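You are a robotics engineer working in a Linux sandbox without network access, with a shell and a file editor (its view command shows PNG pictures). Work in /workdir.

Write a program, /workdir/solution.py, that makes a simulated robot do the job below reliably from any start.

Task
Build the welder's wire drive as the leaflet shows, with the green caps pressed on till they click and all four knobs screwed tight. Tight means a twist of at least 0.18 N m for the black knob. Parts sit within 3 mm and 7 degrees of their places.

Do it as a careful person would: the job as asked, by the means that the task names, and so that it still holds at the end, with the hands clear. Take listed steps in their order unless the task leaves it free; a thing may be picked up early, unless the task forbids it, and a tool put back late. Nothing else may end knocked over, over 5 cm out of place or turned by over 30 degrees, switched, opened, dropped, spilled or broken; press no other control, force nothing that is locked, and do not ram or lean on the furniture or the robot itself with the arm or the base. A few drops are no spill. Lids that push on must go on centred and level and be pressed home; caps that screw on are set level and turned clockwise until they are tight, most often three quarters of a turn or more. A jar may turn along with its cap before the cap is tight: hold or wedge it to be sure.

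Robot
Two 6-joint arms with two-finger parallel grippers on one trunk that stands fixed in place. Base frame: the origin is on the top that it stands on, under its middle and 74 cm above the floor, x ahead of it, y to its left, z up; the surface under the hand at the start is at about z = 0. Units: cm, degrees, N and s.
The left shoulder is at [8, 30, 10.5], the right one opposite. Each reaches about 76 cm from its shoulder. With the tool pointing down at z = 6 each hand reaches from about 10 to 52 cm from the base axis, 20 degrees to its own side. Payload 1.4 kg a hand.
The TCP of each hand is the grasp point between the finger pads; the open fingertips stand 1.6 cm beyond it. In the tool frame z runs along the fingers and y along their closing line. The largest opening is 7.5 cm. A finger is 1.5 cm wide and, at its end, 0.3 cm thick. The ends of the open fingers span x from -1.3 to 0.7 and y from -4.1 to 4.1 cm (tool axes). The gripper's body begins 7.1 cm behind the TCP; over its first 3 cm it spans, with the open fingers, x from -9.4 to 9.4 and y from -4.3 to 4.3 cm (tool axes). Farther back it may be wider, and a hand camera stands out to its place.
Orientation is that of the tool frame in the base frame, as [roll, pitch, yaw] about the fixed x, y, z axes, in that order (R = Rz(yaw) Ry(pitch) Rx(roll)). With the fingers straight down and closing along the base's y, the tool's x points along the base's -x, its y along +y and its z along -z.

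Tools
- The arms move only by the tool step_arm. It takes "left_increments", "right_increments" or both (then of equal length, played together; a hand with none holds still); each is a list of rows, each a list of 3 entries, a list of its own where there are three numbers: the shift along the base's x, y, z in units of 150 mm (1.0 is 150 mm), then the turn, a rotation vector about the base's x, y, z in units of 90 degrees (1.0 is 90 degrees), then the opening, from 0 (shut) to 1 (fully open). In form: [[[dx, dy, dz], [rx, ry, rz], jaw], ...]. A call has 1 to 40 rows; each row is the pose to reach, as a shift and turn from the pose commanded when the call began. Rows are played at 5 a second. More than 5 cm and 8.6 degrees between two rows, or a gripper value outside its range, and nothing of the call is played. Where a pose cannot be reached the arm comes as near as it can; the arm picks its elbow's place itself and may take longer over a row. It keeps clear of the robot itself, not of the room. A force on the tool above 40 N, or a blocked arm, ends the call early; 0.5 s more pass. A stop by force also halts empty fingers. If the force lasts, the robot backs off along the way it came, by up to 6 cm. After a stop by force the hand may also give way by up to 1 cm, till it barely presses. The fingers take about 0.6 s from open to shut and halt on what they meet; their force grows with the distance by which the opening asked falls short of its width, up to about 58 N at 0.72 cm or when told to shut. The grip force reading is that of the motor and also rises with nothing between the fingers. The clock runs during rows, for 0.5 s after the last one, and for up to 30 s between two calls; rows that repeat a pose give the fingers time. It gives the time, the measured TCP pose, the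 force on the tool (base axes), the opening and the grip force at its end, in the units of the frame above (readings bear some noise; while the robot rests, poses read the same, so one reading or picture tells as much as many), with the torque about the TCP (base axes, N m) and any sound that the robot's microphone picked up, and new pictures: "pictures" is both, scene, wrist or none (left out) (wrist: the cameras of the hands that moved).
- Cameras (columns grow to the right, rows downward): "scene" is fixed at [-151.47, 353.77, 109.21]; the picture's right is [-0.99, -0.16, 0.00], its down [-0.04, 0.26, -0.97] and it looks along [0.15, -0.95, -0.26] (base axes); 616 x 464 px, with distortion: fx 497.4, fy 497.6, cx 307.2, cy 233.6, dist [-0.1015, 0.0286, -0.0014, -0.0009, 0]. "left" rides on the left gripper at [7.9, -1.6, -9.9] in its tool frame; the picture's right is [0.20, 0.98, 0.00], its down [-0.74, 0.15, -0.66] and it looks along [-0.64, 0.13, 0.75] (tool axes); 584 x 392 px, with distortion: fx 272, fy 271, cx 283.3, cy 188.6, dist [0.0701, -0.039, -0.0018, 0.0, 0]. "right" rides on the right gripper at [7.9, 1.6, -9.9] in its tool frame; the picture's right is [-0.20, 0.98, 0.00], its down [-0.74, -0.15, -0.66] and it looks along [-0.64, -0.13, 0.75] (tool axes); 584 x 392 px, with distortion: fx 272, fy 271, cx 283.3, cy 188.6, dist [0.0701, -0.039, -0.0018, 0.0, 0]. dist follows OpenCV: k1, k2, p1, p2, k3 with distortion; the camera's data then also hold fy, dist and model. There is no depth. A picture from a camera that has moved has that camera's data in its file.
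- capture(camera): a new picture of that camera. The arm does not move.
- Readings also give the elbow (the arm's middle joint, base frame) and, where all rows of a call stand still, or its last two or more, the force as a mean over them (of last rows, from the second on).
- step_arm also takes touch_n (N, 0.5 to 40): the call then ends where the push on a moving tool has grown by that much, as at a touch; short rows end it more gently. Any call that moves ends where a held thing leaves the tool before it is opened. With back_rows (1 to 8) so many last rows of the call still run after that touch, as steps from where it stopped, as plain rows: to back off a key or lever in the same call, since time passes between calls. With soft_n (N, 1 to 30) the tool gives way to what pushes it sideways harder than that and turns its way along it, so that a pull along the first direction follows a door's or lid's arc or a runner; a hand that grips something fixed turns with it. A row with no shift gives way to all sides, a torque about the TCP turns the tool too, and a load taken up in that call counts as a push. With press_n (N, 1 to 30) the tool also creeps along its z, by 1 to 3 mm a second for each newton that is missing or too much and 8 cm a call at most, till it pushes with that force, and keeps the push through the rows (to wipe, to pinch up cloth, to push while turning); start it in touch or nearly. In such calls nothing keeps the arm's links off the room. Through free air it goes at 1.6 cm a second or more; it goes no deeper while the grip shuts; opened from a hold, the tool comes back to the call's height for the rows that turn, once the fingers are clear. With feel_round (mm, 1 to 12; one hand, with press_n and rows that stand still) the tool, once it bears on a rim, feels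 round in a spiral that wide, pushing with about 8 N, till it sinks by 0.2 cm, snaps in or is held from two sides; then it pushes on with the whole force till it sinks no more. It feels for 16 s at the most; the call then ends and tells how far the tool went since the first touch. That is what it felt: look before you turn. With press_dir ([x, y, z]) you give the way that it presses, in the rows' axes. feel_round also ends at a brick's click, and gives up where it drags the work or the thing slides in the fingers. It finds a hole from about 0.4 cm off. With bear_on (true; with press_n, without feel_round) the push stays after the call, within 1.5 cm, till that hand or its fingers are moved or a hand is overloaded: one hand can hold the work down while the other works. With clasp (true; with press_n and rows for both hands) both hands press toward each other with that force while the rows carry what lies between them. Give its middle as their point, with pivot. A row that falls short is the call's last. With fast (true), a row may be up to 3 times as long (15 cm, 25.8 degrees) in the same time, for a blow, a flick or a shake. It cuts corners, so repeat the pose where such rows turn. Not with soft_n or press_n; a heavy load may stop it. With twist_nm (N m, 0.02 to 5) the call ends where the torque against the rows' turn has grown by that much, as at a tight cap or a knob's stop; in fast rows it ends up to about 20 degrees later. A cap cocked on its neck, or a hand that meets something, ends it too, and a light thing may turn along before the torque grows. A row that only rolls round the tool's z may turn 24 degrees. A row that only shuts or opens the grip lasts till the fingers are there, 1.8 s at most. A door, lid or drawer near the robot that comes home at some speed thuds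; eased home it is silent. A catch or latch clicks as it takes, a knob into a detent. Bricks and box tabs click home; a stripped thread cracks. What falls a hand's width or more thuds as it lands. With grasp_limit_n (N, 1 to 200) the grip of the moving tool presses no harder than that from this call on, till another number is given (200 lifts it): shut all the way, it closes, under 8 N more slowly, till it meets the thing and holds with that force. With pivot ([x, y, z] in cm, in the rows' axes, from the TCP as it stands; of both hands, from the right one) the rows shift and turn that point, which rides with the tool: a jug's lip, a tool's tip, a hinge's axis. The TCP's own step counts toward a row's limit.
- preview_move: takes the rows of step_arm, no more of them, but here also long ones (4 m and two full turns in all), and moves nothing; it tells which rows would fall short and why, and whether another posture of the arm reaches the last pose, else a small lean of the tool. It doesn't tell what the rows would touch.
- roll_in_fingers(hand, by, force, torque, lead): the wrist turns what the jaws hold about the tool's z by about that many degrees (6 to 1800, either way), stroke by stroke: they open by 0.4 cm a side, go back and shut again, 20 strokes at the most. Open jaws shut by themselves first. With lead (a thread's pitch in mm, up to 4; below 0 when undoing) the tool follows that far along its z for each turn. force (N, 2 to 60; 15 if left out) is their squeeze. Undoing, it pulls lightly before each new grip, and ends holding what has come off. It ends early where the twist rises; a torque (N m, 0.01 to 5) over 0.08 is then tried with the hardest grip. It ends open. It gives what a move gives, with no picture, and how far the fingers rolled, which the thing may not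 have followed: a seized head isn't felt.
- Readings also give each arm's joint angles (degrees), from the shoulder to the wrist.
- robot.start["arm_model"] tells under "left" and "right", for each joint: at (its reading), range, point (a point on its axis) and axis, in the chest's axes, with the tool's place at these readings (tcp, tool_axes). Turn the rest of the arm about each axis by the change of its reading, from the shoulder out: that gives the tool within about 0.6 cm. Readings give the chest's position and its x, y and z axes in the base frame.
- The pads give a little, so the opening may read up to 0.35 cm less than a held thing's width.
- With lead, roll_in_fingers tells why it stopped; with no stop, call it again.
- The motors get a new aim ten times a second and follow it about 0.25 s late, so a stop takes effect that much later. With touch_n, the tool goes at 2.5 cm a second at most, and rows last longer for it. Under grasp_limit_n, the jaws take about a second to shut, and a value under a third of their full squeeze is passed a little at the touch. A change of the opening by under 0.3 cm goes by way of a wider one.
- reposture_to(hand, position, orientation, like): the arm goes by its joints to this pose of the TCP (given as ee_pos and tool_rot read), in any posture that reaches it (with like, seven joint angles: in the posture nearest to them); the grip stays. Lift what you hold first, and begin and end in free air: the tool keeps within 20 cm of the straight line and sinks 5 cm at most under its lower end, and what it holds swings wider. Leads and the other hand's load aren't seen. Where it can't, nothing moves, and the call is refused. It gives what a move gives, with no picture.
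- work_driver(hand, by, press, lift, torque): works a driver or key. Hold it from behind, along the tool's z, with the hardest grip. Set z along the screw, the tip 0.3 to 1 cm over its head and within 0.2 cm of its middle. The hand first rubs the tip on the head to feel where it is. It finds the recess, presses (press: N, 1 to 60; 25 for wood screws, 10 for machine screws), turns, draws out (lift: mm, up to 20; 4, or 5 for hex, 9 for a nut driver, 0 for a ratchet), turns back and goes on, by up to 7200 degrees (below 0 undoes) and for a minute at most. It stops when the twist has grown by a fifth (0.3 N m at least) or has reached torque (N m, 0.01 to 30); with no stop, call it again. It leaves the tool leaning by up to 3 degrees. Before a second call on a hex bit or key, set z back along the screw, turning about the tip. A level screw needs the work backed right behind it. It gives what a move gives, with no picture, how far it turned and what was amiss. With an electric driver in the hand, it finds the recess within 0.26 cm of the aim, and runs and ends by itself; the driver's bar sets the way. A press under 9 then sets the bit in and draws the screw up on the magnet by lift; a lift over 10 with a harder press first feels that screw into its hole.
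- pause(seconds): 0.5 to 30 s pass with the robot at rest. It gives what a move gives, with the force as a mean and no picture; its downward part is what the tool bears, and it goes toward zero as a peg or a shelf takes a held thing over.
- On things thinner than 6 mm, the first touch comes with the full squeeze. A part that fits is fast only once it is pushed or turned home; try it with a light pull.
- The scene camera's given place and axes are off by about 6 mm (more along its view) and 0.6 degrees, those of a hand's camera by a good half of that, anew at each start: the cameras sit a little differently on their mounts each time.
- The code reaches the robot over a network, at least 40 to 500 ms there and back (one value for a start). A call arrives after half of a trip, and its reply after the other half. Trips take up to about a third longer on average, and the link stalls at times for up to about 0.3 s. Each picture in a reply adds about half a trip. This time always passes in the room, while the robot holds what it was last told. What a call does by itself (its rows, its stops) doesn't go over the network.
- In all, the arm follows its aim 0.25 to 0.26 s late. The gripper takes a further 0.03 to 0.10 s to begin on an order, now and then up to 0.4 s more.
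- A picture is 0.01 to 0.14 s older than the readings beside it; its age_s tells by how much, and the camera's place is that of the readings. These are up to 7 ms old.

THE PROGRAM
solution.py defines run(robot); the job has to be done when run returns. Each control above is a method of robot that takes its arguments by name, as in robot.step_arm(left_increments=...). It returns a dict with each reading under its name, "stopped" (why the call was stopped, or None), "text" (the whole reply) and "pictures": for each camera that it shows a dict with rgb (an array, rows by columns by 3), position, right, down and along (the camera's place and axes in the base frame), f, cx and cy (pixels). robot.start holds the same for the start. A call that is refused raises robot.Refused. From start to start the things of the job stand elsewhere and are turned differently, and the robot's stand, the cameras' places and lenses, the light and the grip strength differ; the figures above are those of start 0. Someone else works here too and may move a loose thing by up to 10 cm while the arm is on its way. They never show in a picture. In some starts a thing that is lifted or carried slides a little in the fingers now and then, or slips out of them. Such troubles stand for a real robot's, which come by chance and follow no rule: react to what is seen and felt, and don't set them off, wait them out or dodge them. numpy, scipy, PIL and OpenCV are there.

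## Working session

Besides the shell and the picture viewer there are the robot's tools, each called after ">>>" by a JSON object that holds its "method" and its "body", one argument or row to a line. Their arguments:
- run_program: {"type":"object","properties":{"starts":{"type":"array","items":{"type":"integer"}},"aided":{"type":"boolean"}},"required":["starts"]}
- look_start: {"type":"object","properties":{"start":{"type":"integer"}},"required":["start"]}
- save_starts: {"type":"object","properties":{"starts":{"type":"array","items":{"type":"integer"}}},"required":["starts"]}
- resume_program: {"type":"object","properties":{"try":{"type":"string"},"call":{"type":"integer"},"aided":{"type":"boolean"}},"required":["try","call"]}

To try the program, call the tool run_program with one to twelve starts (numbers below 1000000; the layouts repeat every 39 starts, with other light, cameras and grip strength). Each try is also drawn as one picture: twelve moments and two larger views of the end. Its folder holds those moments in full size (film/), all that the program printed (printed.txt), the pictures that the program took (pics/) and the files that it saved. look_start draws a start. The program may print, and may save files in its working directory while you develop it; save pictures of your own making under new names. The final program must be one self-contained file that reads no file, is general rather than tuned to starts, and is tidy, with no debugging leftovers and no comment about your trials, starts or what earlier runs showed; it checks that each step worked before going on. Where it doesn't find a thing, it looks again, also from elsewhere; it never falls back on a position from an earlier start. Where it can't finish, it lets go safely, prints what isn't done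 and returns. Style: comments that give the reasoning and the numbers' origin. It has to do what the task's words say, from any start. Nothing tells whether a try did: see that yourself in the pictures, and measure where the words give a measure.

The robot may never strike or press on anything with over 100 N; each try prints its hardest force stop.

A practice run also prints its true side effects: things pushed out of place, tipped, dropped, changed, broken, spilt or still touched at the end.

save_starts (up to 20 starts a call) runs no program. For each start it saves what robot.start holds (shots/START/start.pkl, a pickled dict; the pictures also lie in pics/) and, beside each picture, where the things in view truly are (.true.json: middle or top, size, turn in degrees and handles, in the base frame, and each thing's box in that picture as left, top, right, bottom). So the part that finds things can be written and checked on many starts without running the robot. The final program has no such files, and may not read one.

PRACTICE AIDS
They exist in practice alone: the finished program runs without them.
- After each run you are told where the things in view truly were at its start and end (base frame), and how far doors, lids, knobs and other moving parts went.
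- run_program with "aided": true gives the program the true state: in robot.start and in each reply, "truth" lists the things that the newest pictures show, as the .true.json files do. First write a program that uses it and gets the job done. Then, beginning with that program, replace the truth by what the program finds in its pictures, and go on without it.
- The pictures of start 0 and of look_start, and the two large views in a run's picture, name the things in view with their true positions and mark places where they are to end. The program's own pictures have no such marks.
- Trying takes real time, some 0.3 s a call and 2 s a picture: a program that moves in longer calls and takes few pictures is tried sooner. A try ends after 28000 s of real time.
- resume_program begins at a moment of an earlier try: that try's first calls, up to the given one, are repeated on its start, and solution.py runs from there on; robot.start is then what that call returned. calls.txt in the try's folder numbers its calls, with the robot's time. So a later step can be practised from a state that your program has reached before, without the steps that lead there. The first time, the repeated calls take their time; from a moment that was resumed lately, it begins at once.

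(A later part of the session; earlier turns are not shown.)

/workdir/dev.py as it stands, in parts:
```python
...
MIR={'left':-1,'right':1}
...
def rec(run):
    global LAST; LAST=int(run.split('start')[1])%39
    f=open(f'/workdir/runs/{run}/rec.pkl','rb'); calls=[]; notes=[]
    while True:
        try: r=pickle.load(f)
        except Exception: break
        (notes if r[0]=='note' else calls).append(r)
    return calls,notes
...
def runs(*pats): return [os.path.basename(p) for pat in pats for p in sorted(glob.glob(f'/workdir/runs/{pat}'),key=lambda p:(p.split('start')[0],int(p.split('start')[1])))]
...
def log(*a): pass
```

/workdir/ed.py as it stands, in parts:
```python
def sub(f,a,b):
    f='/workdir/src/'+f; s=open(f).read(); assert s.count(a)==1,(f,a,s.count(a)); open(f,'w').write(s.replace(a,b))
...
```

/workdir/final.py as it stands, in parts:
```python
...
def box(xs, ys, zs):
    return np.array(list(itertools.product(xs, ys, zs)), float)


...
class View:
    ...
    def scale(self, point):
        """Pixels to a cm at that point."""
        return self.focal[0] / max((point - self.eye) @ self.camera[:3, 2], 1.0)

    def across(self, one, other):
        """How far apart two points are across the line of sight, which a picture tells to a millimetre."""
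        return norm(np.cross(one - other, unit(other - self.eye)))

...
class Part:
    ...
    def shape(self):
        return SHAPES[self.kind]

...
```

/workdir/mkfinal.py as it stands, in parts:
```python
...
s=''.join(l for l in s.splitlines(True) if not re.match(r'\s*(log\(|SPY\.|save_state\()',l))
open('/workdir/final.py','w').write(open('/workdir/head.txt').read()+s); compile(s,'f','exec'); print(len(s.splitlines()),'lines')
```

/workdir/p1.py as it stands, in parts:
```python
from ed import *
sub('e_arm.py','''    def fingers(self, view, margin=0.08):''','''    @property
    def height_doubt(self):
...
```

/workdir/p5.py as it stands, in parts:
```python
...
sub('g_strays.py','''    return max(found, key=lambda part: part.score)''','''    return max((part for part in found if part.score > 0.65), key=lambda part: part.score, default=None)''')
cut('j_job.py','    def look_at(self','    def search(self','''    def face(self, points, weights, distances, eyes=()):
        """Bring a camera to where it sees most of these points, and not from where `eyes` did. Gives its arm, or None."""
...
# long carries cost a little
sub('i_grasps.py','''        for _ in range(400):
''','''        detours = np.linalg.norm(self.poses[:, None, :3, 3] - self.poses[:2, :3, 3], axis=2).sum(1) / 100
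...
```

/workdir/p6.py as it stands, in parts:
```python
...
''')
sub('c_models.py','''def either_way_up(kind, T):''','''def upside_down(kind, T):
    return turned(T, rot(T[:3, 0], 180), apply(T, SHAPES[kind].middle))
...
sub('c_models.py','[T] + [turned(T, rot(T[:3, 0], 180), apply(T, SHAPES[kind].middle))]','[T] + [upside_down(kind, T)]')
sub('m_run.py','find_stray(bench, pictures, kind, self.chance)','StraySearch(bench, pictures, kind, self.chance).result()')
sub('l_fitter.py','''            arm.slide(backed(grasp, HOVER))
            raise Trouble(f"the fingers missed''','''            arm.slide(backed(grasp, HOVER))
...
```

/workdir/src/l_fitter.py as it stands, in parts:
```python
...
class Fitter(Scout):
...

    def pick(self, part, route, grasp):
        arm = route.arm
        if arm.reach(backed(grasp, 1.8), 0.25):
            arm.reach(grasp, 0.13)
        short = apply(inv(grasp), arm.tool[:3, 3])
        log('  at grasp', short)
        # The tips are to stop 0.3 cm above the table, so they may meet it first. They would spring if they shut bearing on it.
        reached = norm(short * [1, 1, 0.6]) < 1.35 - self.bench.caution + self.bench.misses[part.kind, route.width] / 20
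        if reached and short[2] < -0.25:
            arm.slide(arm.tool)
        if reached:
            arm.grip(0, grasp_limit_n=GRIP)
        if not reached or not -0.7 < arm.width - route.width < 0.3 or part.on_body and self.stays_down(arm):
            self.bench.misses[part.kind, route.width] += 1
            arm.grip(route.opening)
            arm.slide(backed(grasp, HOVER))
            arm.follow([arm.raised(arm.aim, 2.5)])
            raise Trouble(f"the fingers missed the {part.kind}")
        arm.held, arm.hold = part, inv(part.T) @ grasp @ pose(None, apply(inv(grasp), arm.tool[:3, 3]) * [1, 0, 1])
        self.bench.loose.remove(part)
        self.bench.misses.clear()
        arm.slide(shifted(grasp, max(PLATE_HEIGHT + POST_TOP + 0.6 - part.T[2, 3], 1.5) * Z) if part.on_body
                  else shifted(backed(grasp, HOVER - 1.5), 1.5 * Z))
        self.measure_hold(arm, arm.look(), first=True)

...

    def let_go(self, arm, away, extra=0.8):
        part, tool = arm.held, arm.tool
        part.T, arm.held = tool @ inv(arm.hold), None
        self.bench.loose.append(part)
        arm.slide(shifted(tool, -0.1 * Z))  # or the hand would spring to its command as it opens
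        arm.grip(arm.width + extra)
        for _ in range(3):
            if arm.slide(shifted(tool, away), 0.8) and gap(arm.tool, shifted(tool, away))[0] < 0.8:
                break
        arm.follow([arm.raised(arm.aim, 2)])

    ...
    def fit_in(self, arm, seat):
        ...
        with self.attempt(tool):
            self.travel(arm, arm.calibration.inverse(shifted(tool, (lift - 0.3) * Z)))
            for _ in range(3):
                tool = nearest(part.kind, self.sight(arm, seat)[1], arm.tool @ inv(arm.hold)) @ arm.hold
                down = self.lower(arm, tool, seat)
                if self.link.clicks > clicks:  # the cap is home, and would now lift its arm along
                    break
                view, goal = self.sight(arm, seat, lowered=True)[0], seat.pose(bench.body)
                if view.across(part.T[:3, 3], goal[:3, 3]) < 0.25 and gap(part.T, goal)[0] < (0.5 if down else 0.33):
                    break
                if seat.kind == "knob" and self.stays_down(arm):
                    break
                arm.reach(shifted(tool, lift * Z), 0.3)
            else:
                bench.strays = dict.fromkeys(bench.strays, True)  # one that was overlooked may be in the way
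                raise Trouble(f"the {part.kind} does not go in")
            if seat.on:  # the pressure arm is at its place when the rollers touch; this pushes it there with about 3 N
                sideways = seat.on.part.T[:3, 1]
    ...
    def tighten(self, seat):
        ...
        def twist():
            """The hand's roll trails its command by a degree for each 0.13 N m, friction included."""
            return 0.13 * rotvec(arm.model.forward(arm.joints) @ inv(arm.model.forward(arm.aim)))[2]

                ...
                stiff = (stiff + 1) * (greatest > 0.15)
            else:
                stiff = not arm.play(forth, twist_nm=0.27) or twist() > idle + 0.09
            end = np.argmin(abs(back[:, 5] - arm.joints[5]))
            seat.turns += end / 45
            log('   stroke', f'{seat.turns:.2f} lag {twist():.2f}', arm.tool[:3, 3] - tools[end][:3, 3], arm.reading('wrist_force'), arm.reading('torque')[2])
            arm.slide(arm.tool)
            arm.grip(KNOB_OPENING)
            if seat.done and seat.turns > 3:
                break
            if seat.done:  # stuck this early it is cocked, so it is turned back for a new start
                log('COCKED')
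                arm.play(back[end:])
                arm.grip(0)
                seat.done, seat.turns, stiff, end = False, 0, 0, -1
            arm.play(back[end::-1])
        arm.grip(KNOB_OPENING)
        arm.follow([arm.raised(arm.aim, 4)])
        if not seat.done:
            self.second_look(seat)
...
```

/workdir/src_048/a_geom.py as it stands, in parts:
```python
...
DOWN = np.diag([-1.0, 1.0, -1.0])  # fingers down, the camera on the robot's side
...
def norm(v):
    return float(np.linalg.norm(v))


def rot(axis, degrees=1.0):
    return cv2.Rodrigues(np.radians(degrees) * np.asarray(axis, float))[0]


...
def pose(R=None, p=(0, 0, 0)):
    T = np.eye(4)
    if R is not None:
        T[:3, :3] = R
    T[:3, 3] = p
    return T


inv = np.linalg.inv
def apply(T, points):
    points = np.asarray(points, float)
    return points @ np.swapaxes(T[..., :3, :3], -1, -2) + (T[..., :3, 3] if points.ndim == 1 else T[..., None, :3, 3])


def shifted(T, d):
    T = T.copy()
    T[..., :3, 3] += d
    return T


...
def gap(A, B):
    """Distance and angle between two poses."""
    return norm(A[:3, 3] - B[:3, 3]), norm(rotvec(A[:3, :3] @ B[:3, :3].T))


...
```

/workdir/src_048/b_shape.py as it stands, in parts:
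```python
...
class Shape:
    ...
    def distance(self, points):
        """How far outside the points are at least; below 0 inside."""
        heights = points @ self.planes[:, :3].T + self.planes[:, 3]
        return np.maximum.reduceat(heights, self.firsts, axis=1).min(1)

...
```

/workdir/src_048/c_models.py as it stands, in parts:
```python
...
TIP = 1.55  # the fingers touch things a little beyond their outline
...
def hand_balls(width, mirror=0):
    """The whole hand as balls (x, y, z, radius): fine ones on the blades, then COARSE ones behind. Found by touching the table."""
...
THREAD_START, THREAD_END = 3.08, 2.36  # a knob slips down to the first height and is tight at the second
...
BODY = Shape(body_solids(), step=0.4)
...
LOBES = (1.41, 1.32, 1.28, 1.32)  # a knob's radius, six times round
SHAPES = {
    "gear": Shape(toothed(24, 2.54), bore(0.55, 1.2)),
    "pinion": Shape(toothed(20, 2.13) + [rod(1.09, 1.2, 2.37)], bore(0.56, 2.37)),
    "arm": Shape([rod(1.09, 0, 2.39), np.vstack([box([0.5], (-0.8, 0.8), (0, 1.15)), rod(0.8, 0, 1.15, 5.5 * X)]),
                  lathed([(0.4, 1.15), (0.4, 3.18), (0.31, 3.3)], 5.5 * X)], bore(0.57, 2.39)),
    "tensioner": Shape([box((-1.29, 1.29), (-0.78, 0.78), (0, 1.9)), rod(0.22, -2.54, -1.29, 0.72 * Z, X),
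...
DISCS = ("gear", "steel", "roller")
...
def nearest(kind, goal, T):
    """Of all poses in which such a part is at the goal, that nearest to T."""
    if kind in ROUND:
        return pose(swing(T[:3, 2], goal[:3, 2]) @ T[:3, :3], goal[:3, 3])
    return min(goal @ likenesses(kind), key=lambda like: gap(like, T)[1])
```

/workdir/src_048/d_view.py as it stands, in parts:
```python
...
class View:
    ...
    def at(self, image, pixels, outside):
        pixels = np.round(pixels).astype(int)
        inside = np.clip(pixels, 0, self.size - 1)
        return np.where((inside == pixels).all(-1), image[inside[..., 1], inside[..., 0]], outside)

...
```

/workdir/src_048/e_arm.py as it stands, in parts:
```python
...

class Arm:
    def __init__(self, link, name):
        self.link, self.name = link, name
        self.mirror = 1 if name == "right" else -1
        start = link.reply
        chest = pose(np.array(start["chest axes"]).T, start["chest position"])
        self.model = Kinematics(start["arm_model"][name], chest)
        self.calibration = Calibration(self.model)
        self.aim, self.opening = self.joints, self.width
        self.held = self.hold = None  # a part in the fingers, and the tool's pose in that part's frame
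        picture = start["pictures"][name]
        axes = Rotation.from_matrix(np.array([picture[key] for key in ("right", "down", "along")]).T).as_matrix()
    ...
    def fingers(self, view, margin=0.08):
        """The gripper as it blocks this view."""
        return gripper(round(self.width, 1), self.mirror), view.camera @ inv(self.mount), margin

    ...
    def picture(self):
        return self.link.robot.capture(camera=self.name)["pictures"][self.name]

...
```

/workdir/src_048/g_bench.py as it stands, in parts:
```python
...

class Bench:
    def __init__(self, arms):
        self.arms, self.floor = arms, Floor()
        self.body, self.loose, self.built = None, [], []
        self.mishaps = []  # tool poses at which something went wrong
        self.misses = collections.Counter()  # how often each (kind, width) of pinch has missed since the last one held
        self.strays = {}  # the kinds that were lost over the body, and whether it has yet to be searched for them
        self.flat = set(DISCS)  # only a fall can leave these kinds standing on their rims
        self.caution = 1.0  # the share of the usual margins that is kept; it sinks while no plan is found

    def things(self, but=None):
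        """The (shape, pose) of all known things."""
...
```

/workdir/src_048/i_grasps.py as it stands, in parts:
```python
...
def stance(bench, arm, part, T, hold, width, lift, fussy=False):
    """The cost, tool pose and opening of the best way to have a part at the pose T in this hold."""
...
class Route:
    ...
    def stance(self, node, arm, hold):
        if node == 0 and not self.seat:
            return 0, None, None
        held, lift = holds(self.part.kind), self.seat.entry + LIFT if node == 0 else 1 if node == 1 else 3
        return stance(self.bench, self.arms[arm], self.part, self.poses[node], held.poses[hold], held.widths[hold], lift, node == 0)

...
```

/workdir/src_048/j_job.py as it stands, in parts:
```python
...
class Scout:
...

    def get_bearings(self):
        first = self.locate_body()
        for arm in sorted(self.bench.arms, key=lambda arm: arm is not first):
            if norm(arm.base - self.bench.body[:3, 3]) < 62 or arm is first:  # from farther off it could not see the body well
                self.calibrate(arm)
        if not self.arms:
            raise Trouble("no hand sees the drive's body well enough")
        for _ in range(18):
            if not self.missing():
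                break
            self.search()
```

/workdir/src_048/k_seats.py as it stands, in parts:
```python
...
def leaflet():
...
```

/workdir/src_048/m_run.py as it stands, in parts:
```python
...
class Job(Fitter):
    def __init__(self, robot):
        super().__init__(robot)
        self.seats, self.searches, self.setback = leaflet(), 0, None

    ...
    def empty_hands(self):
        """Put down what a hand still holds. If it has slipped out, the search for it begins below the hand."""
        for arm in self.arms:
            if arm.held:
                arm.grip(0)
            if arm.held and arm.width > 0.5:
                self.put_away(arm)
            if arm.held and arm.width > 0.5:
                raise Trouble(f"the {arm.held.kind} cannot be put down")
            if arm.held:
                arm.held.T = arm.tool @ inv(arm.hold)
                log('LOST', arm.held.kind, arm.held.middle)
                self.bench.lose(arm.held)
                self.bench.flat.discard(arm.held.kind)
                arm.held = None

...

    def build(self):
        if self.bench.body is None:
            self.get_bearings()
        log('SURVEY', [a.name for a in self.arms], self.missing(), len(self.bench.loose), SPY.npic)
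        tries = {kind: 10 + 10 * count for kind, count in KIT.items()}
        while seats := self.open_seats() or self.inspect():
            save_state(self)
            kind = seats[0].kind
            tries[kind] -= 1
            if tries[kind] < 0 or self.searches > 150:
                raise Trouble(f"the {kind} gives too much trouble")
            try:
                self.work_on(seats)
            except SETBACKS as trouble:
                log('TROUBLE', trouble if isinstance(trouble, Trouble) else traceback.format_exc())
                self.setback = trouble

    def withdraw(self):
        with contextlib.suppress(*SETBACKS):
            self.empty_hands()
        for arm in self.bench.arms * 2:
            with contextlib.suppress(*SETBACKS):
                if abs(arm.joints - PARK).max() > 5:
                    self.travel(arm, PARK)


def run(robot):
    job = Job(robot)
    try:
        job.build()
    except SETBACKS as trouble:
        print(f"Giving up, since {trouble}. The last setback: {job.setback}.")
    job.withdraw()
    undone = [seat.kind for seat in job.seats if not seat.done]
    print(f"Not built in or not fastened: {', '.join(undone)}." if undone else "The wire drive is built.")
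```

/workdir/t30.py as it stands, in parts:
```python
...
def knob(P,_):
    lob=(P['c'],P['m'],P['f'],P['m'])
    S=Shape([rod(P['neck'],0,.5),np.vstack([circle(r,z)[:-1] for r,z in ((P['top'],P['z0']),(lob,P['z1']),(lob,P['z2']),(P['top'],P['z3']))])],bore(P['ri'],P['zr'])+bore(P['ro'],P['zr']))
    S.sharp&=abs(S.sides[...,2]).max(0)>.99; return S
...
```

View /workdir/pics/m.png

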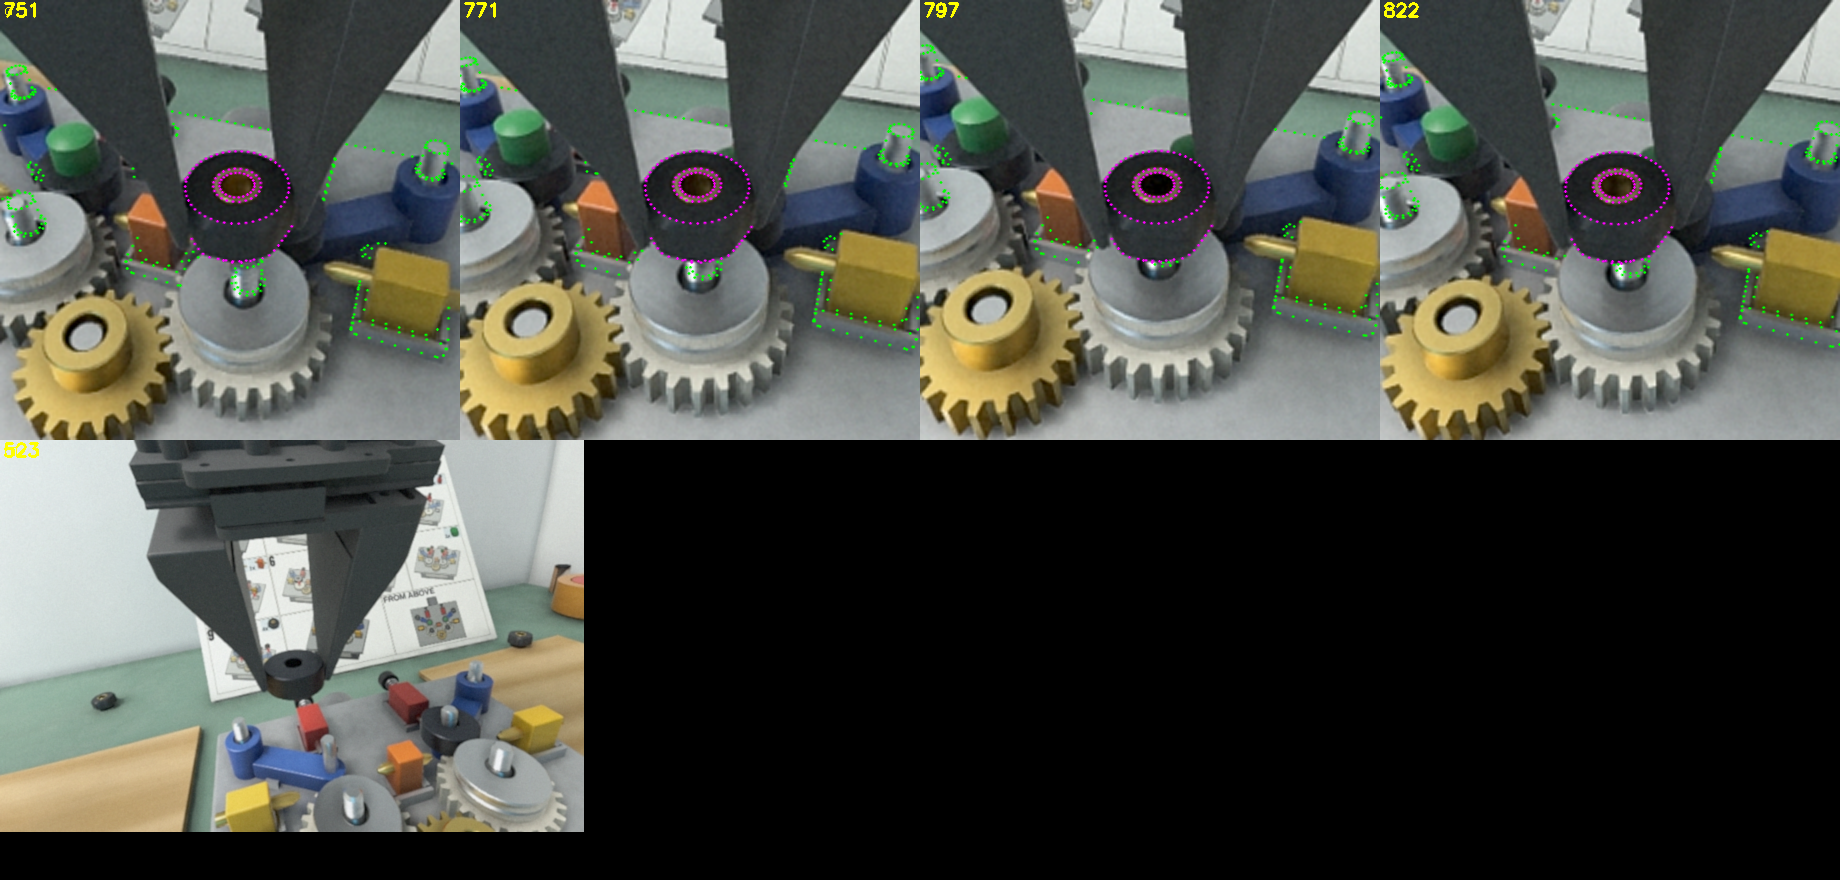

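```bash
cd /workdir && cat > t94.py <<'E'
from dev import *
import collections
S=collections.defaultdict(list)
for run in runs(*sys.argv[1:]):
    calls,notes=rec(run); H={d['n']:d for _,t,d in notes if t=='hold'}; L=open(f'runs/{run}/log.txt').read().split('\n'); rubs=[int(l.split()[0]) for l in L if ' rub ' in l]
    for _,t,d in notes:
        if t!='sight' or d['n'] not in H: continue
        h=H[d['n']]; k=h['kind']
        if d['held'][2,3]-d['seat'][1][2,3]<1.3: continue
        tool=nearest(k,d['seat'][1],d['held'])@inv(h['T']); B=hand_balls(round(h['w'],1),MIR[h['h']]); P=apply(tool,B[:,:3])
        c,who=min(((sh.distance(apply(inv(T),P))-B[:,3]).min(),kk) for kk,sh,T in [('body',BODY,d['body'])]+[(kk,SHAPES[kk],T) for kk,T in d['built']])
        r=sum(0<x-d['n']<22 for x in rubs); S[k].append((c,r))
        if c<0.08: print(run[9:],d['n'],k,who,round(c,2),'rubs',r)
for k in S: a=np.array(S[k]); print(k,len(a),np.percentile(a[:,0],(5,25,50)),'rubbed',(a[:,1]>0).sum(),(a[:,1]>10).sum())
E
python t94.py '048*' '040*'
```

```text
199 333 steel gear 0.05 rubs 0
199 383 steel gear -0.27 rubs 13
199 385 steel gear -0.24 rubs 15
199 410 steel gear -0.39 rubs 13
199 459 steel gear 0.04 rubs 0
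203 105 gear body 0.08 rubs 0
203 495 steel gear 0.0 rubs 0
205 428 steel gear 0.0 rubs 1
205 452 steel gear 0.0 rubs 0
207 392 steel gear 0.04 rubs 0
207 417 steel gear 0.06 rubs 10
209 457 steel gear -0.04 rubs 0
209 486 steel gear 0.08 rubs 0
211 434 steel gear -0.02 rubs 0
211 462 steel gear -0.16 rubs 0
212 113 gear body 0.07 rubs 0
212 446 steel gear -0.01 rubs 0
212 471 steel gear 0.04 rubs 0
212 526 roller arm -0.01 rubs 0
213 325 steel gear 0.02 rubs 0
213 348 steel gear -0.0 rubs 0
214 318 tensioner body 0.01 rubs 0
214 602 steel gear 0.02 rubs 0
214 625 steel gear 0.01 rubs 0
215 237 tensioner body 0.07 rubs 0
215 393 steel gear 0.0 rubs 0
217 418 steel gear 0.04 rubs 0
217 442 steel gear -0.02 rubs 0
156 108 gear body -0.01 rubs 0
156 472 steel gear 0.05 rubs 2
158 194 tensioner body 0.07 rubs 0
158 423 steel gear 0.02 rubs 0
163 478 steel gear 0.03 rubs 3
165 495 steel gear -0.05 rubs 0
165 518 steel gear 0.06 rubs 6
167 333 steel gear -0.01 rubs 0
167 357 steel gear -0.03 rubs 0
169 204 tensioner body 0.02 rubs 0
169 372 steel gear -0.09 rubs 0
171 404 steel gear 0.02 rubs 0
177 370 steel gear 0.03 rubs 0
177 394 steel gear -0.03 rubs 0
185 456 steel gear 0.04 rubs 0
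186 260 tensioner body 0.07 rubs 0
186 446 steel gear -0.02 rubs 0
186 497 steel gear 0.05 rubs 2
188 441 steel gear -0.01 rubs 0
pinion 26 [0.54 0.55 0.56] rubbed 2 1
gear 48 [0.08 0.14 0.18] rubbed 5 2
arm 48 [0.45 0.51 0.53] rubbed 10 0
tensioner 48 [0.07 0.14 0.26] rubbed 6 2
yellow 51 [0.26 0.37 0.44] rubbed 24 6
orange 45 [0.18 0.32 0.38] rubbed 21 4
steel 56 [-0.18 -0.01  0.04] rubbed 19 9
roller 46 [0.12 0.17 0.21] rubbed 3 1
cap 46 [0.15 0.19 0.25] rubbed 9 4
knob 109 [0.75 0.79 0.83] rubbed 39 23
```

```bash
cd /workdir && python - <<'E'
from ed import *
sub('l_fitter.py','''                if view.across(part.T[:3, 3], goal[:3, 3]) < 0.25 and gap(part.T, goal)[0] < (0.5 if down else 0.33):
''','''                leeway = 0.7 if seat.kind in DISCS else 0.5 if down else 0.33  # a disc slides down the rest of its post
                if view.across(part.T[:3, 3], goal[:3, 3]) < 0.25 and gap(part.T, goal)[0] < leeway:
''')
E
cat mkfinal.py head.txt; python mkfinal.py; wc final.py; awk 'length>132' final.py | wc -l; awk 'length>140 {print FILENAME": "FNR": "length}' final.py; cat src/a_geom.py | head -40; python - <<'E'
import ast,re,collections
s=open('/workdir/final.py').read(); t=ast.parse(s)
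names=collections.Counter(re.findall(r'[A-Za-z_]\w*',re.sub(r'#.*','',s)))
defs=[n.name for n in ast.walk(t) if isinstance(n,(ast.FunctionDef,ast.ClassDef))]+[x.id for n in ast.walk(t) for x in [n] if isinstance(x,ast.Name) and isinstance(x.ctx,ast.Store)]+[x.attr for x in ast.walk(t) if isinstance(x,ast.Attribute) and isinstance(x.ctx,ast.Store)]+[a.asname or a.name for n in ast.walk(t) if isinstance(n,(ast.Import,ast.ImportFrom)) for a in n.names]
print('unused',sorted({d for d in defs if names[d]<2}))
for f in ast.walk(t):
    if isinstance(f,ast.FunctionDef):
        st={x.id for x in ast.walk(f) if isinstance(x,ast.Name) and isinstance(x.ctx,ast.Store)}|{a.arg for a in f.args.args}; ld={x.id for x in ast.walk(f) if isinstance(x,ast.Name) and isinstance(x.ctx,ast.Load)}
        if st-ld-{'_','self'}: print(f.name,st-ld-{'_','self'})
import builtins
known=set(defs)|set(dir(builtins))|{a.arg for n in ast.walk(t) if isinstance(n,ast.arguments) for a in n.args+[x for x in (n.vararg,n.kwarg) if x]}|{h.name for h in ast.walk(t) if isinstance(h,ast.ExceptHandler)}
print('undefined',{x.id for x in ast.walk(t) if isinstance(x,ast.Name)}-known)
E
```

```text
import glob,re
s=''.join(open(f).read() for f in sorted(glob.glob('/workdir/src/[a-w]_*.py')))
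s=s.replace('''        if self.bench.body is None:
            self.get_bearings()''','        self.get_bearings()')
s=''.join(l for l in s.splitlines(True) if not re.match(r'\s*(log\(|SPY\.|save_state\()',l))
open('/workdir/final.py','w').write(open('/workdir/head.txt').read()+s); compile(s,'f','exec'); print(len(s.splitlines()),'lines')
"""Build the welder's wire drive.

The hand cameras find the drive's body, and its known shape calibrates each arm. They then map the table and find
the parts. In the leaflet's order each part is picked up, passed on or set upright by way of the table where need
be, measured in the fingers, lowered into its seat and checked in a picture. Caps are pressed until they click and
knobs are turned until they stand the twist. After any setback the robot looks again and plans anew.
"""
2474 lines
  2481  17067 137265 final.py
7
final.py: 1327: 142
final.py: 1965: 143
import collections
import contextlib
import copy
import functools
import itertools
import re

import cv2
import numpy as np
from scipy import ndimage
from scipy.optimize import least_squares
from scipy.spatial import ConvexHull
from scipy.spatial.distance import cdist
from scipy.spatial.transform import Rotation

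# ----------------------------------------------------------------------------
# Rigid motions. Lengths are in cm, angles in degrees, poses are 4 x 4 arrays or stacks of them.
# ----------------------------------------------------------------------------
X, Y, Z = np.eye(3)
DOWN = np.diag([-1.0, 1.0, -1.0])  # fingers down, the camera on the robot's side


def unit(v):
    v = np.asarray(v, float)
    return v / np.maximum(np.linalg.norm(v, axis=-1, keepdims=True), 1e-12)


def norm(v):
    return float(np.linalg.norm(v))


def rot(axis, degrees=1.0):
    return cv2.Rodrigues(np.radians(degrees) * np.asarray(axis, float))[0]


def rotvec(R):
    return Rotation.from_matrix(R[..., :3, :3]).as_rotvec(degrees=True)


def pose(R=None, p=(0, 0, 0)):
unused ['run']
undefined set()
```

```bash
cd /workdir && cat src/d_view.py src/f_find.py | grep -n '#\|"""' | cut -c1-170; sed -n 1,95p src/g_bench.py; awk 'length>132 {print FNR": "$0}' final.py
```

```text
3:# ----------------------------------------------------------------------------
4:# Pictures, and fitting a shape's edges to them.
5:# ----------------------------------------------------------------------------
7:    """T after a small move: a turn (last three numbers) about a point, then a shift."""
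12:    """Columns of one-sigma moves: shifts, and turns about a point that lies `arm` behind the thing."""
18:# Colours as log(red / green) and log(blue / green), measured in pictures. Shade hardly changes these ratios.
33:    """The mask without all that is thinner than a disc."""
38:    """A mask of that width and height with the hulls of these sets of pixels filled."""
46:    """The number of each cell's connected patch, and that patch's area."""
52:    """A fitted pose, its information matrix, and how much of the edge length was found."""
59:    """A picture with the pose and the colour cast of its camera."""
82:        logs = np.log(self.rgb + 4)  # the offset keeps the grain of black things from looking like colour
86:        """The nearest colour of each pixel, or HIDDEN where that mask is set."""
88:        # Glare bleaches yellow and orange to nearly the colour of wood, whose hue lies between theirs.
104:        """Pixels to a cm at that point."""
108:        """How far apart two points are across the line of sight, which a picture tells to a millimetre."""
118:        r2 = np.minimum(x * x + y * y, 2.0)  # beyond the picture's corners the series folds back
135:        """Which points lie in the picture and behind none of the (shape, pose, margin) blockers."""
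144:        """The visible edge samples: their points, pixels, normals and lengths in pixels."""
153:        """Offsets and strengths (0 to 1) of the clearest edges that cross each search line."""
161:        # An edge counts by how far it stands out of the grain and of the shading at that brightness.
170:        """Lay a shape's edges on the picture's, from the guess T with the doubts `spread`.
174:        """
189:            weights = lengths / 5  # errors along an edge are alike over about five pixels
215:# ----------------------------------------------------------------------------
216:# Finding things in a picture: first by colour and silhouette, then exactly by their edges.
217:# ----------------------------------------------------------------------------
218:# The colours of each family of look-alikes, with its kinds.
222:COLOURED = {"arm": 2, "tensioner": 1}  # these have bare metal or black after so many solids
226:    """A part at the pose T, last measured from `distance` away."""
230:        self.lead = 0.0  # the log odds against its being something else, or lying otherwise
254:    """The pose of the plate, a grey oblong with bare table round it, both ways round. Empty if there is none."""
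266:    # A whole plate scores 1400; the corner of a larger grey thing gets a third of that.
271:    """Search a picture for the body. If that fails, the camera may look some degrees higher or lower than is known."""
277:            spread = np.c_[spread_of(0.4, 3), np.r_[0.05 * (T[:3, 3] - view.eye), 0, 0, 0]]  # its distance is least sure
284:    """The pixels of a family's colours, with bores, inserts and highlights filled in."""
287:        mask |= (colours == WOOD) & (patches(colours == WOOD)[1] < 3000)  # pale brass has the colour of wood
292:    """The middles of a mask's blobs with their half thickness in pixels, the thickest first."""
304:    """A blob with its surroundings at 8 pixels a cm, to lay silhouettes on."""
306:    HALF = 64  # pixels; enough for the longest part
318:        """The coloured area and the whole silhouette of a part, in a square round the blob's centroid."""
325:        # The plain solids hide the coloured ones if they are on the camera's side.
330:        """Overlap over union of a part laid on the blob's centroid, and the pixel that its middle then has."""
339:        """The log odds that the blob is this fitted part. The weights are a logistic fit to labelled pictures."""
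349:    """The brightness of each pixel against that of the mat. Wood is a quarter brighter; black things stay under 0.8."""
355:    """Narrow a family down by the tint within `half` pixels of a blob's middle."""
366:    """Evidence from the end of a part that faces the camera, of about -1 to 1.
369:    """


# ----------------------------------------------------------------------------
# The bench: a map of the bare table, the drive's body and the parts.
# ----------------------------------------------------------------------------
BOARD_HEIGHT = 0.9
PLATE_REACH = BODY.corners.max(0)
SURROUND = box((-11, 13), (-13, 13), [0])  # the ground that the body mostly hides
CELL = 0.4
CELLS = grid(np.arange(-40, 85, CELL), np.arange(-110, 110, CELL), [0])[:, :, 0]


def depth_in(mask):
    """How far each cell lies inside the mask, in cm; below 0 outside."""
    inside, outside = (cv2.distanceTransform(side.astype(np.uint8), cv2.DIST_L2, 5) for side in (mask, ~mask))
    return CELL * np.clip(np.where(mask, inside - 0.5, 0.5 - outside), -200, 200)


def cells_round(points):
    """The cells in the hull of these points."""
    return painted(CELLS.shape[1::-1], [(points - CELLS[0, 0])[:, 1::-1] / CELL])


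def cell_of(points):
    index = np.clip(np.round((points - CELLS[0, 0])[..., :2] / CELL), 0, np.array(CELLS.shape[:2]) - 1).astype(int)
    return index[..., 0], index[..., 1]


class Floor:
    """What has been seen of the table. Whatever has not been seen bare is taken for an obstacle."""

    def __init__(self):
        self.mat, self.wood, self.looked, self.hunch = np.zeros((4, *CELLS.shape[:2]), np.float32)
        self.bare = np.zeros(CELLS.shape[:2], bool)
        self.unknown = ~self.bare
        self.board = self.blocked = self.tall = self.leaflet = self.beyond = depth_in(self.bare)

    def enter(self, view, colours):
        strong = grown(opened((colours > GREY) & (colours < HIDDEN), 4), 8)  # fringes of these may pass for wood
        bare = opened(colours <= WOOD, 3) & ~strong
        colours = np.where(bare | (colours == HIDDEN), colours, GREY)
        distance = np.linalg.norm(CELLS - view.eye, axis=2)
        near = (distance < 60) & ((CELLS - view.eye) @ view.camera[:3, 2] > 0.55 * distance)
        low, high = (view.sample(colours, CELLS[near] + z * Z, HIDDEN) for z in (0, BOARD_HEIGHT))
        weight = (35 / distance[near]) ** 4  # near pictures are both sharper and better placed
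        self.mat[near] += weight * ((low == MAT) | (high == MAT))
        self.wood[near] += weight * ((low == WOOD) & (high == WOOD))
        self.looked[near] += np.minimum(weight, 1.5) * (low != HIDDEN)
        self.bare[near] |= low == MAT

    def digest(self, home, explained, behind):
        """Turn the votes into distance maps. The masks: the robot's own room, cells with known things, cells behind the body."""
        numbers, areas = patches(opened(self.wood > self.mat, 2))
        board = np.zeros_like(self.bare)
        for number in np.unique(numbers[areas * CELL ** 2 > 120]):
            board |= cells_round(CELLS[numbers == number])
        self.board = depth_in(opened(board & (self.wood >= self.mat), 1))
        free = self.bare | (self.board > -1.2) & ((self.wood > 0) | (self.board < 0)) | explained
        free = patches(free)[1] * CELL ** 2 > 100
        self.unknown = opened(~free, 1)
        self.blocked = depth_in(opened(~free, 3))
        self.tall = depth_in(opened(~(free | home), 3))
        self.leaflet = depth_in(patches((self.tall > 0) & behind)[1] * CELL ** 2 > 300)
        self.beyond = depth_in(~cells_round(CELLS[opened(free & self.bare, 6) | home | behind]))

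    def suspect(self, point):
        """Something has gone from there, so the table round it is worth a new look."""
        near = np.exp(-(np.linalg.norm((CELLS - point)[..., :2], axis=2) / 14) ** 2)
        self.hunch = self.hunch / 2 + near
        self.looked *= np.where(near > 0.05, 0, 0.7)

    def height(self, point):
        return BOARD_HEIGHT * (self.board[cell_of(point)] > 0)

    def hides(self, points, eye, margin):
        """Whether a board, taken to be wider by the margin, lies between each point and the eye."""
        crossing = points + (eye - points) * (BOARD_HEIGHT - points[:, 2:]) / (eye[2] - points[:, 2:])
        return (points[:, 2] < BOARD_HEIGHT) & (self.board[cell_of(points)] < 1) & (self.board[cell_of(crossing)] > -margin)

    def above_ground(self, points, margin=0.0):
        """The distance to the table and to the boards, which are taken to be wider by the margin."""
        return np.minimum(points[..., 2], np.maximum(-self.board[cell_of(points)] - margin, points[..., 2] - BOARD_HEIGHT))

    def from_obstacles(self, points):
        """The distance to all unknown ground, which is taken to rise from its rim at 60 degrees.

        In the robot's own room nothing is taller than 11 cm, or the hands could not have started there. The leaflet,
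        27 cm tall, leans back at that slope but has upright sides. Beyond all the table seen there may be a wall.
        """
        cell, z = cell_of(points), points[..., 2]
        low, tall = (np.maximum(-depth[cell], 0.5 * (z - 1.5) - 0.87 * depth[cell]) for depth in (self.blocked, self.tall))
        card = np.maximum(-0.9 * self.leaflet[cell_of(points - 0.5 * z[..., None] * X)], z - 27)
        return np.min([np.maximum(low, z - 11), tall, card, -self.beyond[cell]], 0)


389:        for kind, z, width, end, length in (("tensioner", 1.5, 1.6, (0.33, 0, 0.85), 5.7), ("yellow", 1.9, 1.2, (0.48, 0, 1.86), 4.0),
1327:                 if view.at(taken, pixel, True) or bare < 0.25 or norm(point - view.eye) > 52 or not thinnest < half / view.scale(point) < 3.3:
1471:         """The stray part, or None. In plain view it scores over 0.7, half hidden 0.45; the best of all clutter scores up to 0.55."""
1688:     turns = Rotation.from_euler("YXZ", box(range(-70, 41, 10), range(-30, 31, 15), range(-105, 106, 15)), degrees=True).as_matrix() @ DOWN
1965:             *(Seat("knob", post * flip + THREAD_START * Z, POST_TOP - THREAD_START) for post in (DRIVE_POST, PIVOT_POST) for _, flip in sides)]
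2197:         cost, tool, _ = stance(bench, arm, part, shifted(seat.pose(bench.body), 0.3 * Z), arm.hold, arm.width, lift - 0.4, fussy=True)
2266:             hold = pose(rot(Y, pitch) @ DOWN, cap.shape.corners.max(0) * Z) @ pose(None, (np.clip(pitch / 30, -0.45, 0.45), 0, -TIP))
```

```bash
cd /workdir && cat src/a_geom.py src/b_shape.py src/g_strays.py | grep -n '#\|"""' | cut -c1-170; grep -n -i "start \|starts\|trial\|run \|runs\|earlier\|found by\|fitted" final.py | grep '#\|"""' | cut -c1-200
```

```text
16:# ----------------------------------------------------------------------------
17:# Rigid motions. Lengths are in cm, angles in degrees, poses are 4 x 4 arrays or stacks of them.
18:# ----------------------------------------------------------------------------
20:DOWN = np.diag([-1.0, 1.0, -1.0])  # fingers down, the camera on the robot's side
63:    """T after the rotation R about the point `about`, both in T's parent frame."""
72:    """The least rotation that takes direction a to direction b."""
80:    """Distance and angle between two poses."""
102:    """One arm: a turntable, three parallel pitch joints, a side swing and a roll."""
104:    USED = [0, 1, 3, 4, 5, 6]  # the third of the seven listed joints is a dummy
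117:        # The swing and roll axes cross in the wrist point. The fingers stand beside the roll axis.
120:        # The links as complex numbers in the arm's upright plane.
129:        """The motion of each link from the model's posture to the joint angles q."""
138:        """Joint angles for the tool pose T, limits unchecked. Too far a pose gets an elbow out of range."""
157:        """Degrees left to the nearest joint limit."""
161:# ----------------------------------------------------------------------------
162:# Shapes: unions of convex solids. One model serves for seeing and for keeping clear.
163:# ----------------------------------------------------------------------------
169:    """A closed level outline round the z axis; the radius may vary from corner to corner."""
176:    """The corners of a round solid, from (radius, height) pairs."""
187:    """Convex solids, and lines drawn on their faces, with points sampled along all edges."""
209:        # An edge does not show where it is buried, or where another solid carries a face on flush.
217:        # The facets of a round solid meet at under 30 degrees and show only in its outline.
225:        """How far outside the points are at least; below 0 inside."""
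230:        """Whether the line from each point to the eye passes through the shape."""
242:        """The sample points that show as edges from there, with their strokes."""
249:# ----------------------------------------------------------------------------
250:# A part that has fallen onto the body lies anyhow among the others. It takes several pictures to find it.
251:# ----------------------------------------------------------------------------
254:    """Points spread evenly over a part's faces, their normals, and whether each has the part's own colour."""
267:    """The edges in a picture of the body, and the colours of a kind of part, that no known thing explains."""
276:        if kind == "gear":  # it is 0.11 warmer than the plate
283:        # An edge is a complex number with twice its normal's angle, so that clutter of all directions cancels out.
292:        """How much of the part, in each of these poses, would lie on unexplained colour."""
299:        """How much of its outline would lie on unexplained edges."""
312:    """Very many random poses are rated; the best climb on by ever smaller random steps, and are then fitted exactly."""
330:        """A pose has to explain the clues, and the part has to lie on something and in nothing."""
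337:        """Each round keeps fewer poses and tries 11 steps from each. Gives the last ones, the best first."""
341:            # Colour draws from farther than edges do, but steel has the plate's colour.
352:        """Fit the part picture by picture, each time with only the doubt that the pictures before have left."""
353:        if self.kind in DISCS and T[2, 2] < 0:  # their two faces are alike
365:        """The stray part, or None. In plain view it scores over 0.7, half hidden 0.45; the best of all clutter scores up to 0.55."""
371:        # A part looks much alike after quarter turns, so each of those gets its chance: roughly, and then exactly.
283:    """The whole hand as balls (x, y, z, radius): fine ones on the blades, then COARSE ones behind. Found by touching the table."""
484:    """A fitted pose, its information matrix, and how much of the edge length was found."""
1043:        """The log odds that the blob is this fitted part. The weights are a logistic fit to labelled pictures."""
1290:            if known and part.resembles(known):  # earlier pictures count too, far ones less
1419:    """Very many random poses are rated; the best climb on by ever smaller random steps, and are then fitted exactly."""
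1507:    """The clearance from the rest of the robot, which it guards by its readings. The sizes are fitted to its refusals."""
```

```bash
cd /workdir && python - <<'E'
from ed import *
sub('a_geom.py','''import itertools
import re

import cv2''','''import itertools
import os
import re

os.environ.setdefault("OPENBLAS_NUM_THREADS", "1")  # the matrices are small, so threads would only wait for each other

import cv2''')
sub('a_geom.py','''from scipy.spatial.transform import Rotation
''','''from scipy.spatial.transform import Rotation

cv2.setNumThreads(1)
''')
sub('c_models.py','''(("tensioner", 1.5, 1.6, (0.33, 0, 0.85), 5.7), ("yellow", 1.9, 1.2, (0.48, 0, 1.86), 4.0),
''','''(("tensioner", 1.5, 1.6, (0.33, 0, 0.85), 5.7),
                                           ("yellow", 1.9, 1.2, (0.48, 0, 1.86), 4.0),
''')
sub('g_bench.py','''                if view.at(taken, pixel, True) or bare < 0.25 or norm(point - view.eye) > 52 or not thinnest < half / view.scale(point) < 3.3:
''','''                plausible = bare >= 0.25 and norm(point - view.eye) <= 52 and thinnest < half / view.scale(point) < 3.3
                if view.at(taken, pixel, True) or not plausible:
''')
sub('g_bench.py','class Bench:\n','class Bench:\n    """All that is known of the room: the table, the body\'s pose, and the parts that are loose or built in."""\n\n')
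sub('g_strays.py','half hidden 0.45; the best of all clutter scores up to 0.55.','half hidden 0.45; clutter scores up to 0.55.')
sub('i_grasps.py','''    turns = Rotation.from_euler("YXZ", box(range(-70, 41, 10), range(-30, 31, 15), range(-105, 106, 15)), degrees=True).as_matrix() @ DOWN
    options = []
    for arm in arms:
        tools = np.array([pose(R, top - min(tips @ R.T, key=lambda tip: tip[2] + 0.2 * norm(tip - tips.mean(0) @ R.T)) + 0.2 * Z)
''','''    leans = box(range(-70, 41, 10), range(-30, 31, 15), range(-105, 106, 15))
    turns, options = Rotation.from_euler("YXZ", leans, degrees=True).as_matrix() @ DOWN, []
    for arm in arms:
        # The lowest corner of the tips goes on the part's middle, where most parts have a bore for it to catch in.
        tools = np.array([pose(R, top - min(tips @ R.T, key=lambda tip: tip[2] + 0.2 * norm(tip - tips.mean(0) @ R.T)) + 0.2 * Z)
''')
sub('k_seats.py','''POST_TOP - THREAD_START) for post in''','''POST_TOP - THREAD_START)
              for post in''')
sub('l_fitter.py','''        cost, tool, _ = stance(bench, arm, part, shifted(seat.pose(bench.body), 0.3 * Z), arm.hold, arm.width, lift - 0.4, fussy=True)
''','''        nearly = shifted(seat.pose(bench.body), 0.3 * Z)  # if the fingers get only this far, the part drops the rest
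        cost, tool, _ = stance(bench, arm, part, nearly, arm.hold, arm.width, lift - 0.4, fussy=True)
''')
sub('l_fitter.py','''            hold = pose(rot(Y, pitch) @ DOWN, cap.shape.corners.max(0) * Z) @ pose(None, (np.clip(pitch / 30, -0.45, 0.45), 0, -TIP))
''','''            corner = np.clip(pitch / 30, -0.45, 0.45)
            hold = pose(rot(Y, pitch) @ DOWN, cap.shape.corners.max(0) * Z) @ pose(None, (corner, 0, -TIP))
''')
sub('e_arm.py','class Arm:\n','class Arm:\n    """One arm with its camera. Its `aim` is the posture that it was last told to take."""\n\n')
sub('l_fitter.py','''    def pick(self, part, route, grasp):
''','''    def pick(self, part, route, grasp):
        """Take a part and lift it. The fingers' width tells whether they have it; the pads give by up to 0.35 cm."""
''')
sub('l_fitter.py','''    def let_go(self, arm, away, extra=0.8):
''','''    def let_go(self, arm, away, extra=0.8):
        """Open the fingers by `extra` and draw them straight off the part, so that they do not take it along."""
''')
sub('l_fitter.py','''            if seat.done and seat.turns > 3:
                break
''','''            if seat.done and seat.turns > 3:
                print(f"A knob is tight: {greatest:.2f} N m after {seat.turns:.1f} turns.")
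                break
''')
sub('j_job.py','''    def get_bearings(self):
''','''    def get_bearings(self):
        """Find the body, calibrate the arms on it, and look over the table. A part that is still missing is sought when it is due."""
'''.replace(' A part that is still missing is sought when it is due.',' A missing part is sought again when it is due.'))
sub('m_run.py','self.seats, self.searches, self.setback = leaflet(), 0, None','self.seats, self.searches = leaflet(), 0')
sub('m_run.py','                self.setback = trouble\n','                print(f"Setback: {trouble}.")\n')
sub('m_run.py','''print(f"Giving up, since {trouble}. The last setback: {job.setback}.")''','''print(f"Giving up, since {trouble}.")''')
sub('m_run.py','''                log('LOST', arm.held.kind, arm.held.middle)
''','''                log('LOST', arm.held.kind, arm.held.middle)
                print(f"The {arm.held.kind} has slipped out of the fingers.")
''')
sub('m_run.py','''    def build(self):
''','''    def build(self):
        """Work through the leaflet. A part takes one to three tries if all goes well, and is given over ten."""
''')
sub('m_run.py','''    def withdraw(self):
''','''    def withdraw(self):
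        """Put down what is still held and park both arms. One may be in the other's way, so each gets two turns."""
''')
sub('c_models.py','''SHAPES = {
''','''# The short names: white drive gear, brass pinion, blue pressure arm, red tensioner, yellow wire guide, orange middle
# guide, grooved steel roller, black pressure roller, green axle cap and black knob.
SHAPES = {
''')
open('head.txt','w').write('''"""Build the welder's wire drive.

The hand cameras find the drive's body, and its known shape calibrates each arm. They then map the table and find
the parts. In the leaflet's order each part is picked up, measured in the fingers, lowered into its seat and checked
in a picture. Where need be it is first raked nearer, or set upright or passed to the other hand by way of the table.
Caps are pressed until they click and knobs are turned until they stand the twist. After any setback the robot looks
again and plans anew. At the end it looks over the drive once more and parks its arms.
"""
''')
E
python mkfinal.py && awk 'length>132 {print FNR": "$0}' final.py; grep -n "log(\|SPY\|traceback\|true_error\|save_state" final.py | grep -v np.log; tail -50 final.py; sed -n 1,3p runs/048_start199/calls.txt | cut -c1-300
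```

```text
2498 lines
459:# Colours as log(red / green) and log(blue / green), measured in pictures. Shade hardly changes these ratios.
                       for view, blockers in pictures]
            if joint_support(matches) < 0.46:  # it is about 0.56 for a seated part, and 0.3 for a tipped one
                with contextlib.suppress(Trouble):
                    self.second_look(seat)
        return self.open_seats()

    def work_on(self, seats):
        """Fasten a part that sits in one of these seats, or else bring one nearer."""
        self.empty_hands()
        kind, filled = seats[0].kind, [seat for seat in seats if seat.part]
        if filled:
            seat = min(filled, key=lambda seat: (seat.fastenings, -self.bench.built.index(seat.part)))
            seat.fastenings += 1
            (self.press_home if kind == "cap" else self.tighten)(seat)
        else:
            self.advance(self.fetchable(kind), seats)

    def build(self):
        """Work through the leaflet. A part takes one to three tries if all goes well, and is given over ten."""
        self.get_bearings()
        tries = {kind: 10 + 10 * count for kind, count in KIT.items()}
        while seats := self.open_seats() or self.inspect():
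            kind = seats[0].kind
            tries[kind] -= 1
            if tries[kind] < 0 or self.searches > 150:
                raise Trouble(f"the {kind} gives too much trouble")
            try:
                self.work_on(seats)
            except SETBACKS as trouble:
                print(f"Setback: {trouble}.")

    def withdraw(self):
        """Put down what is still held and park both arms. One may be in the other's way, so each gets two turns."""
        with contextlib.suppress(*SETBACKS):
            self.empty_hands()
        for arm in self.bench.arms * 2:
            with contextlib.suppress(*SETBACKS):
                if abs(arm.joints - PARK).max() > 5:
                    self.travel(arm, PARK)


def run(robot):
    job = Job(robot)
    try:
        job.build()
    except SETBACKS as trouble:
        print(f"Giving up, since {trouble}.")
    job.withdraw()
    undone = [seat.kind for seat in job.seats if not seat.done]
    print(f"Not built in or not fastened: {', '.join(undone)}." if undone else "The wire drive is built.")
1 4.3 s step_arm
2 4.6 s capture
3 8.0 s step_arm
```

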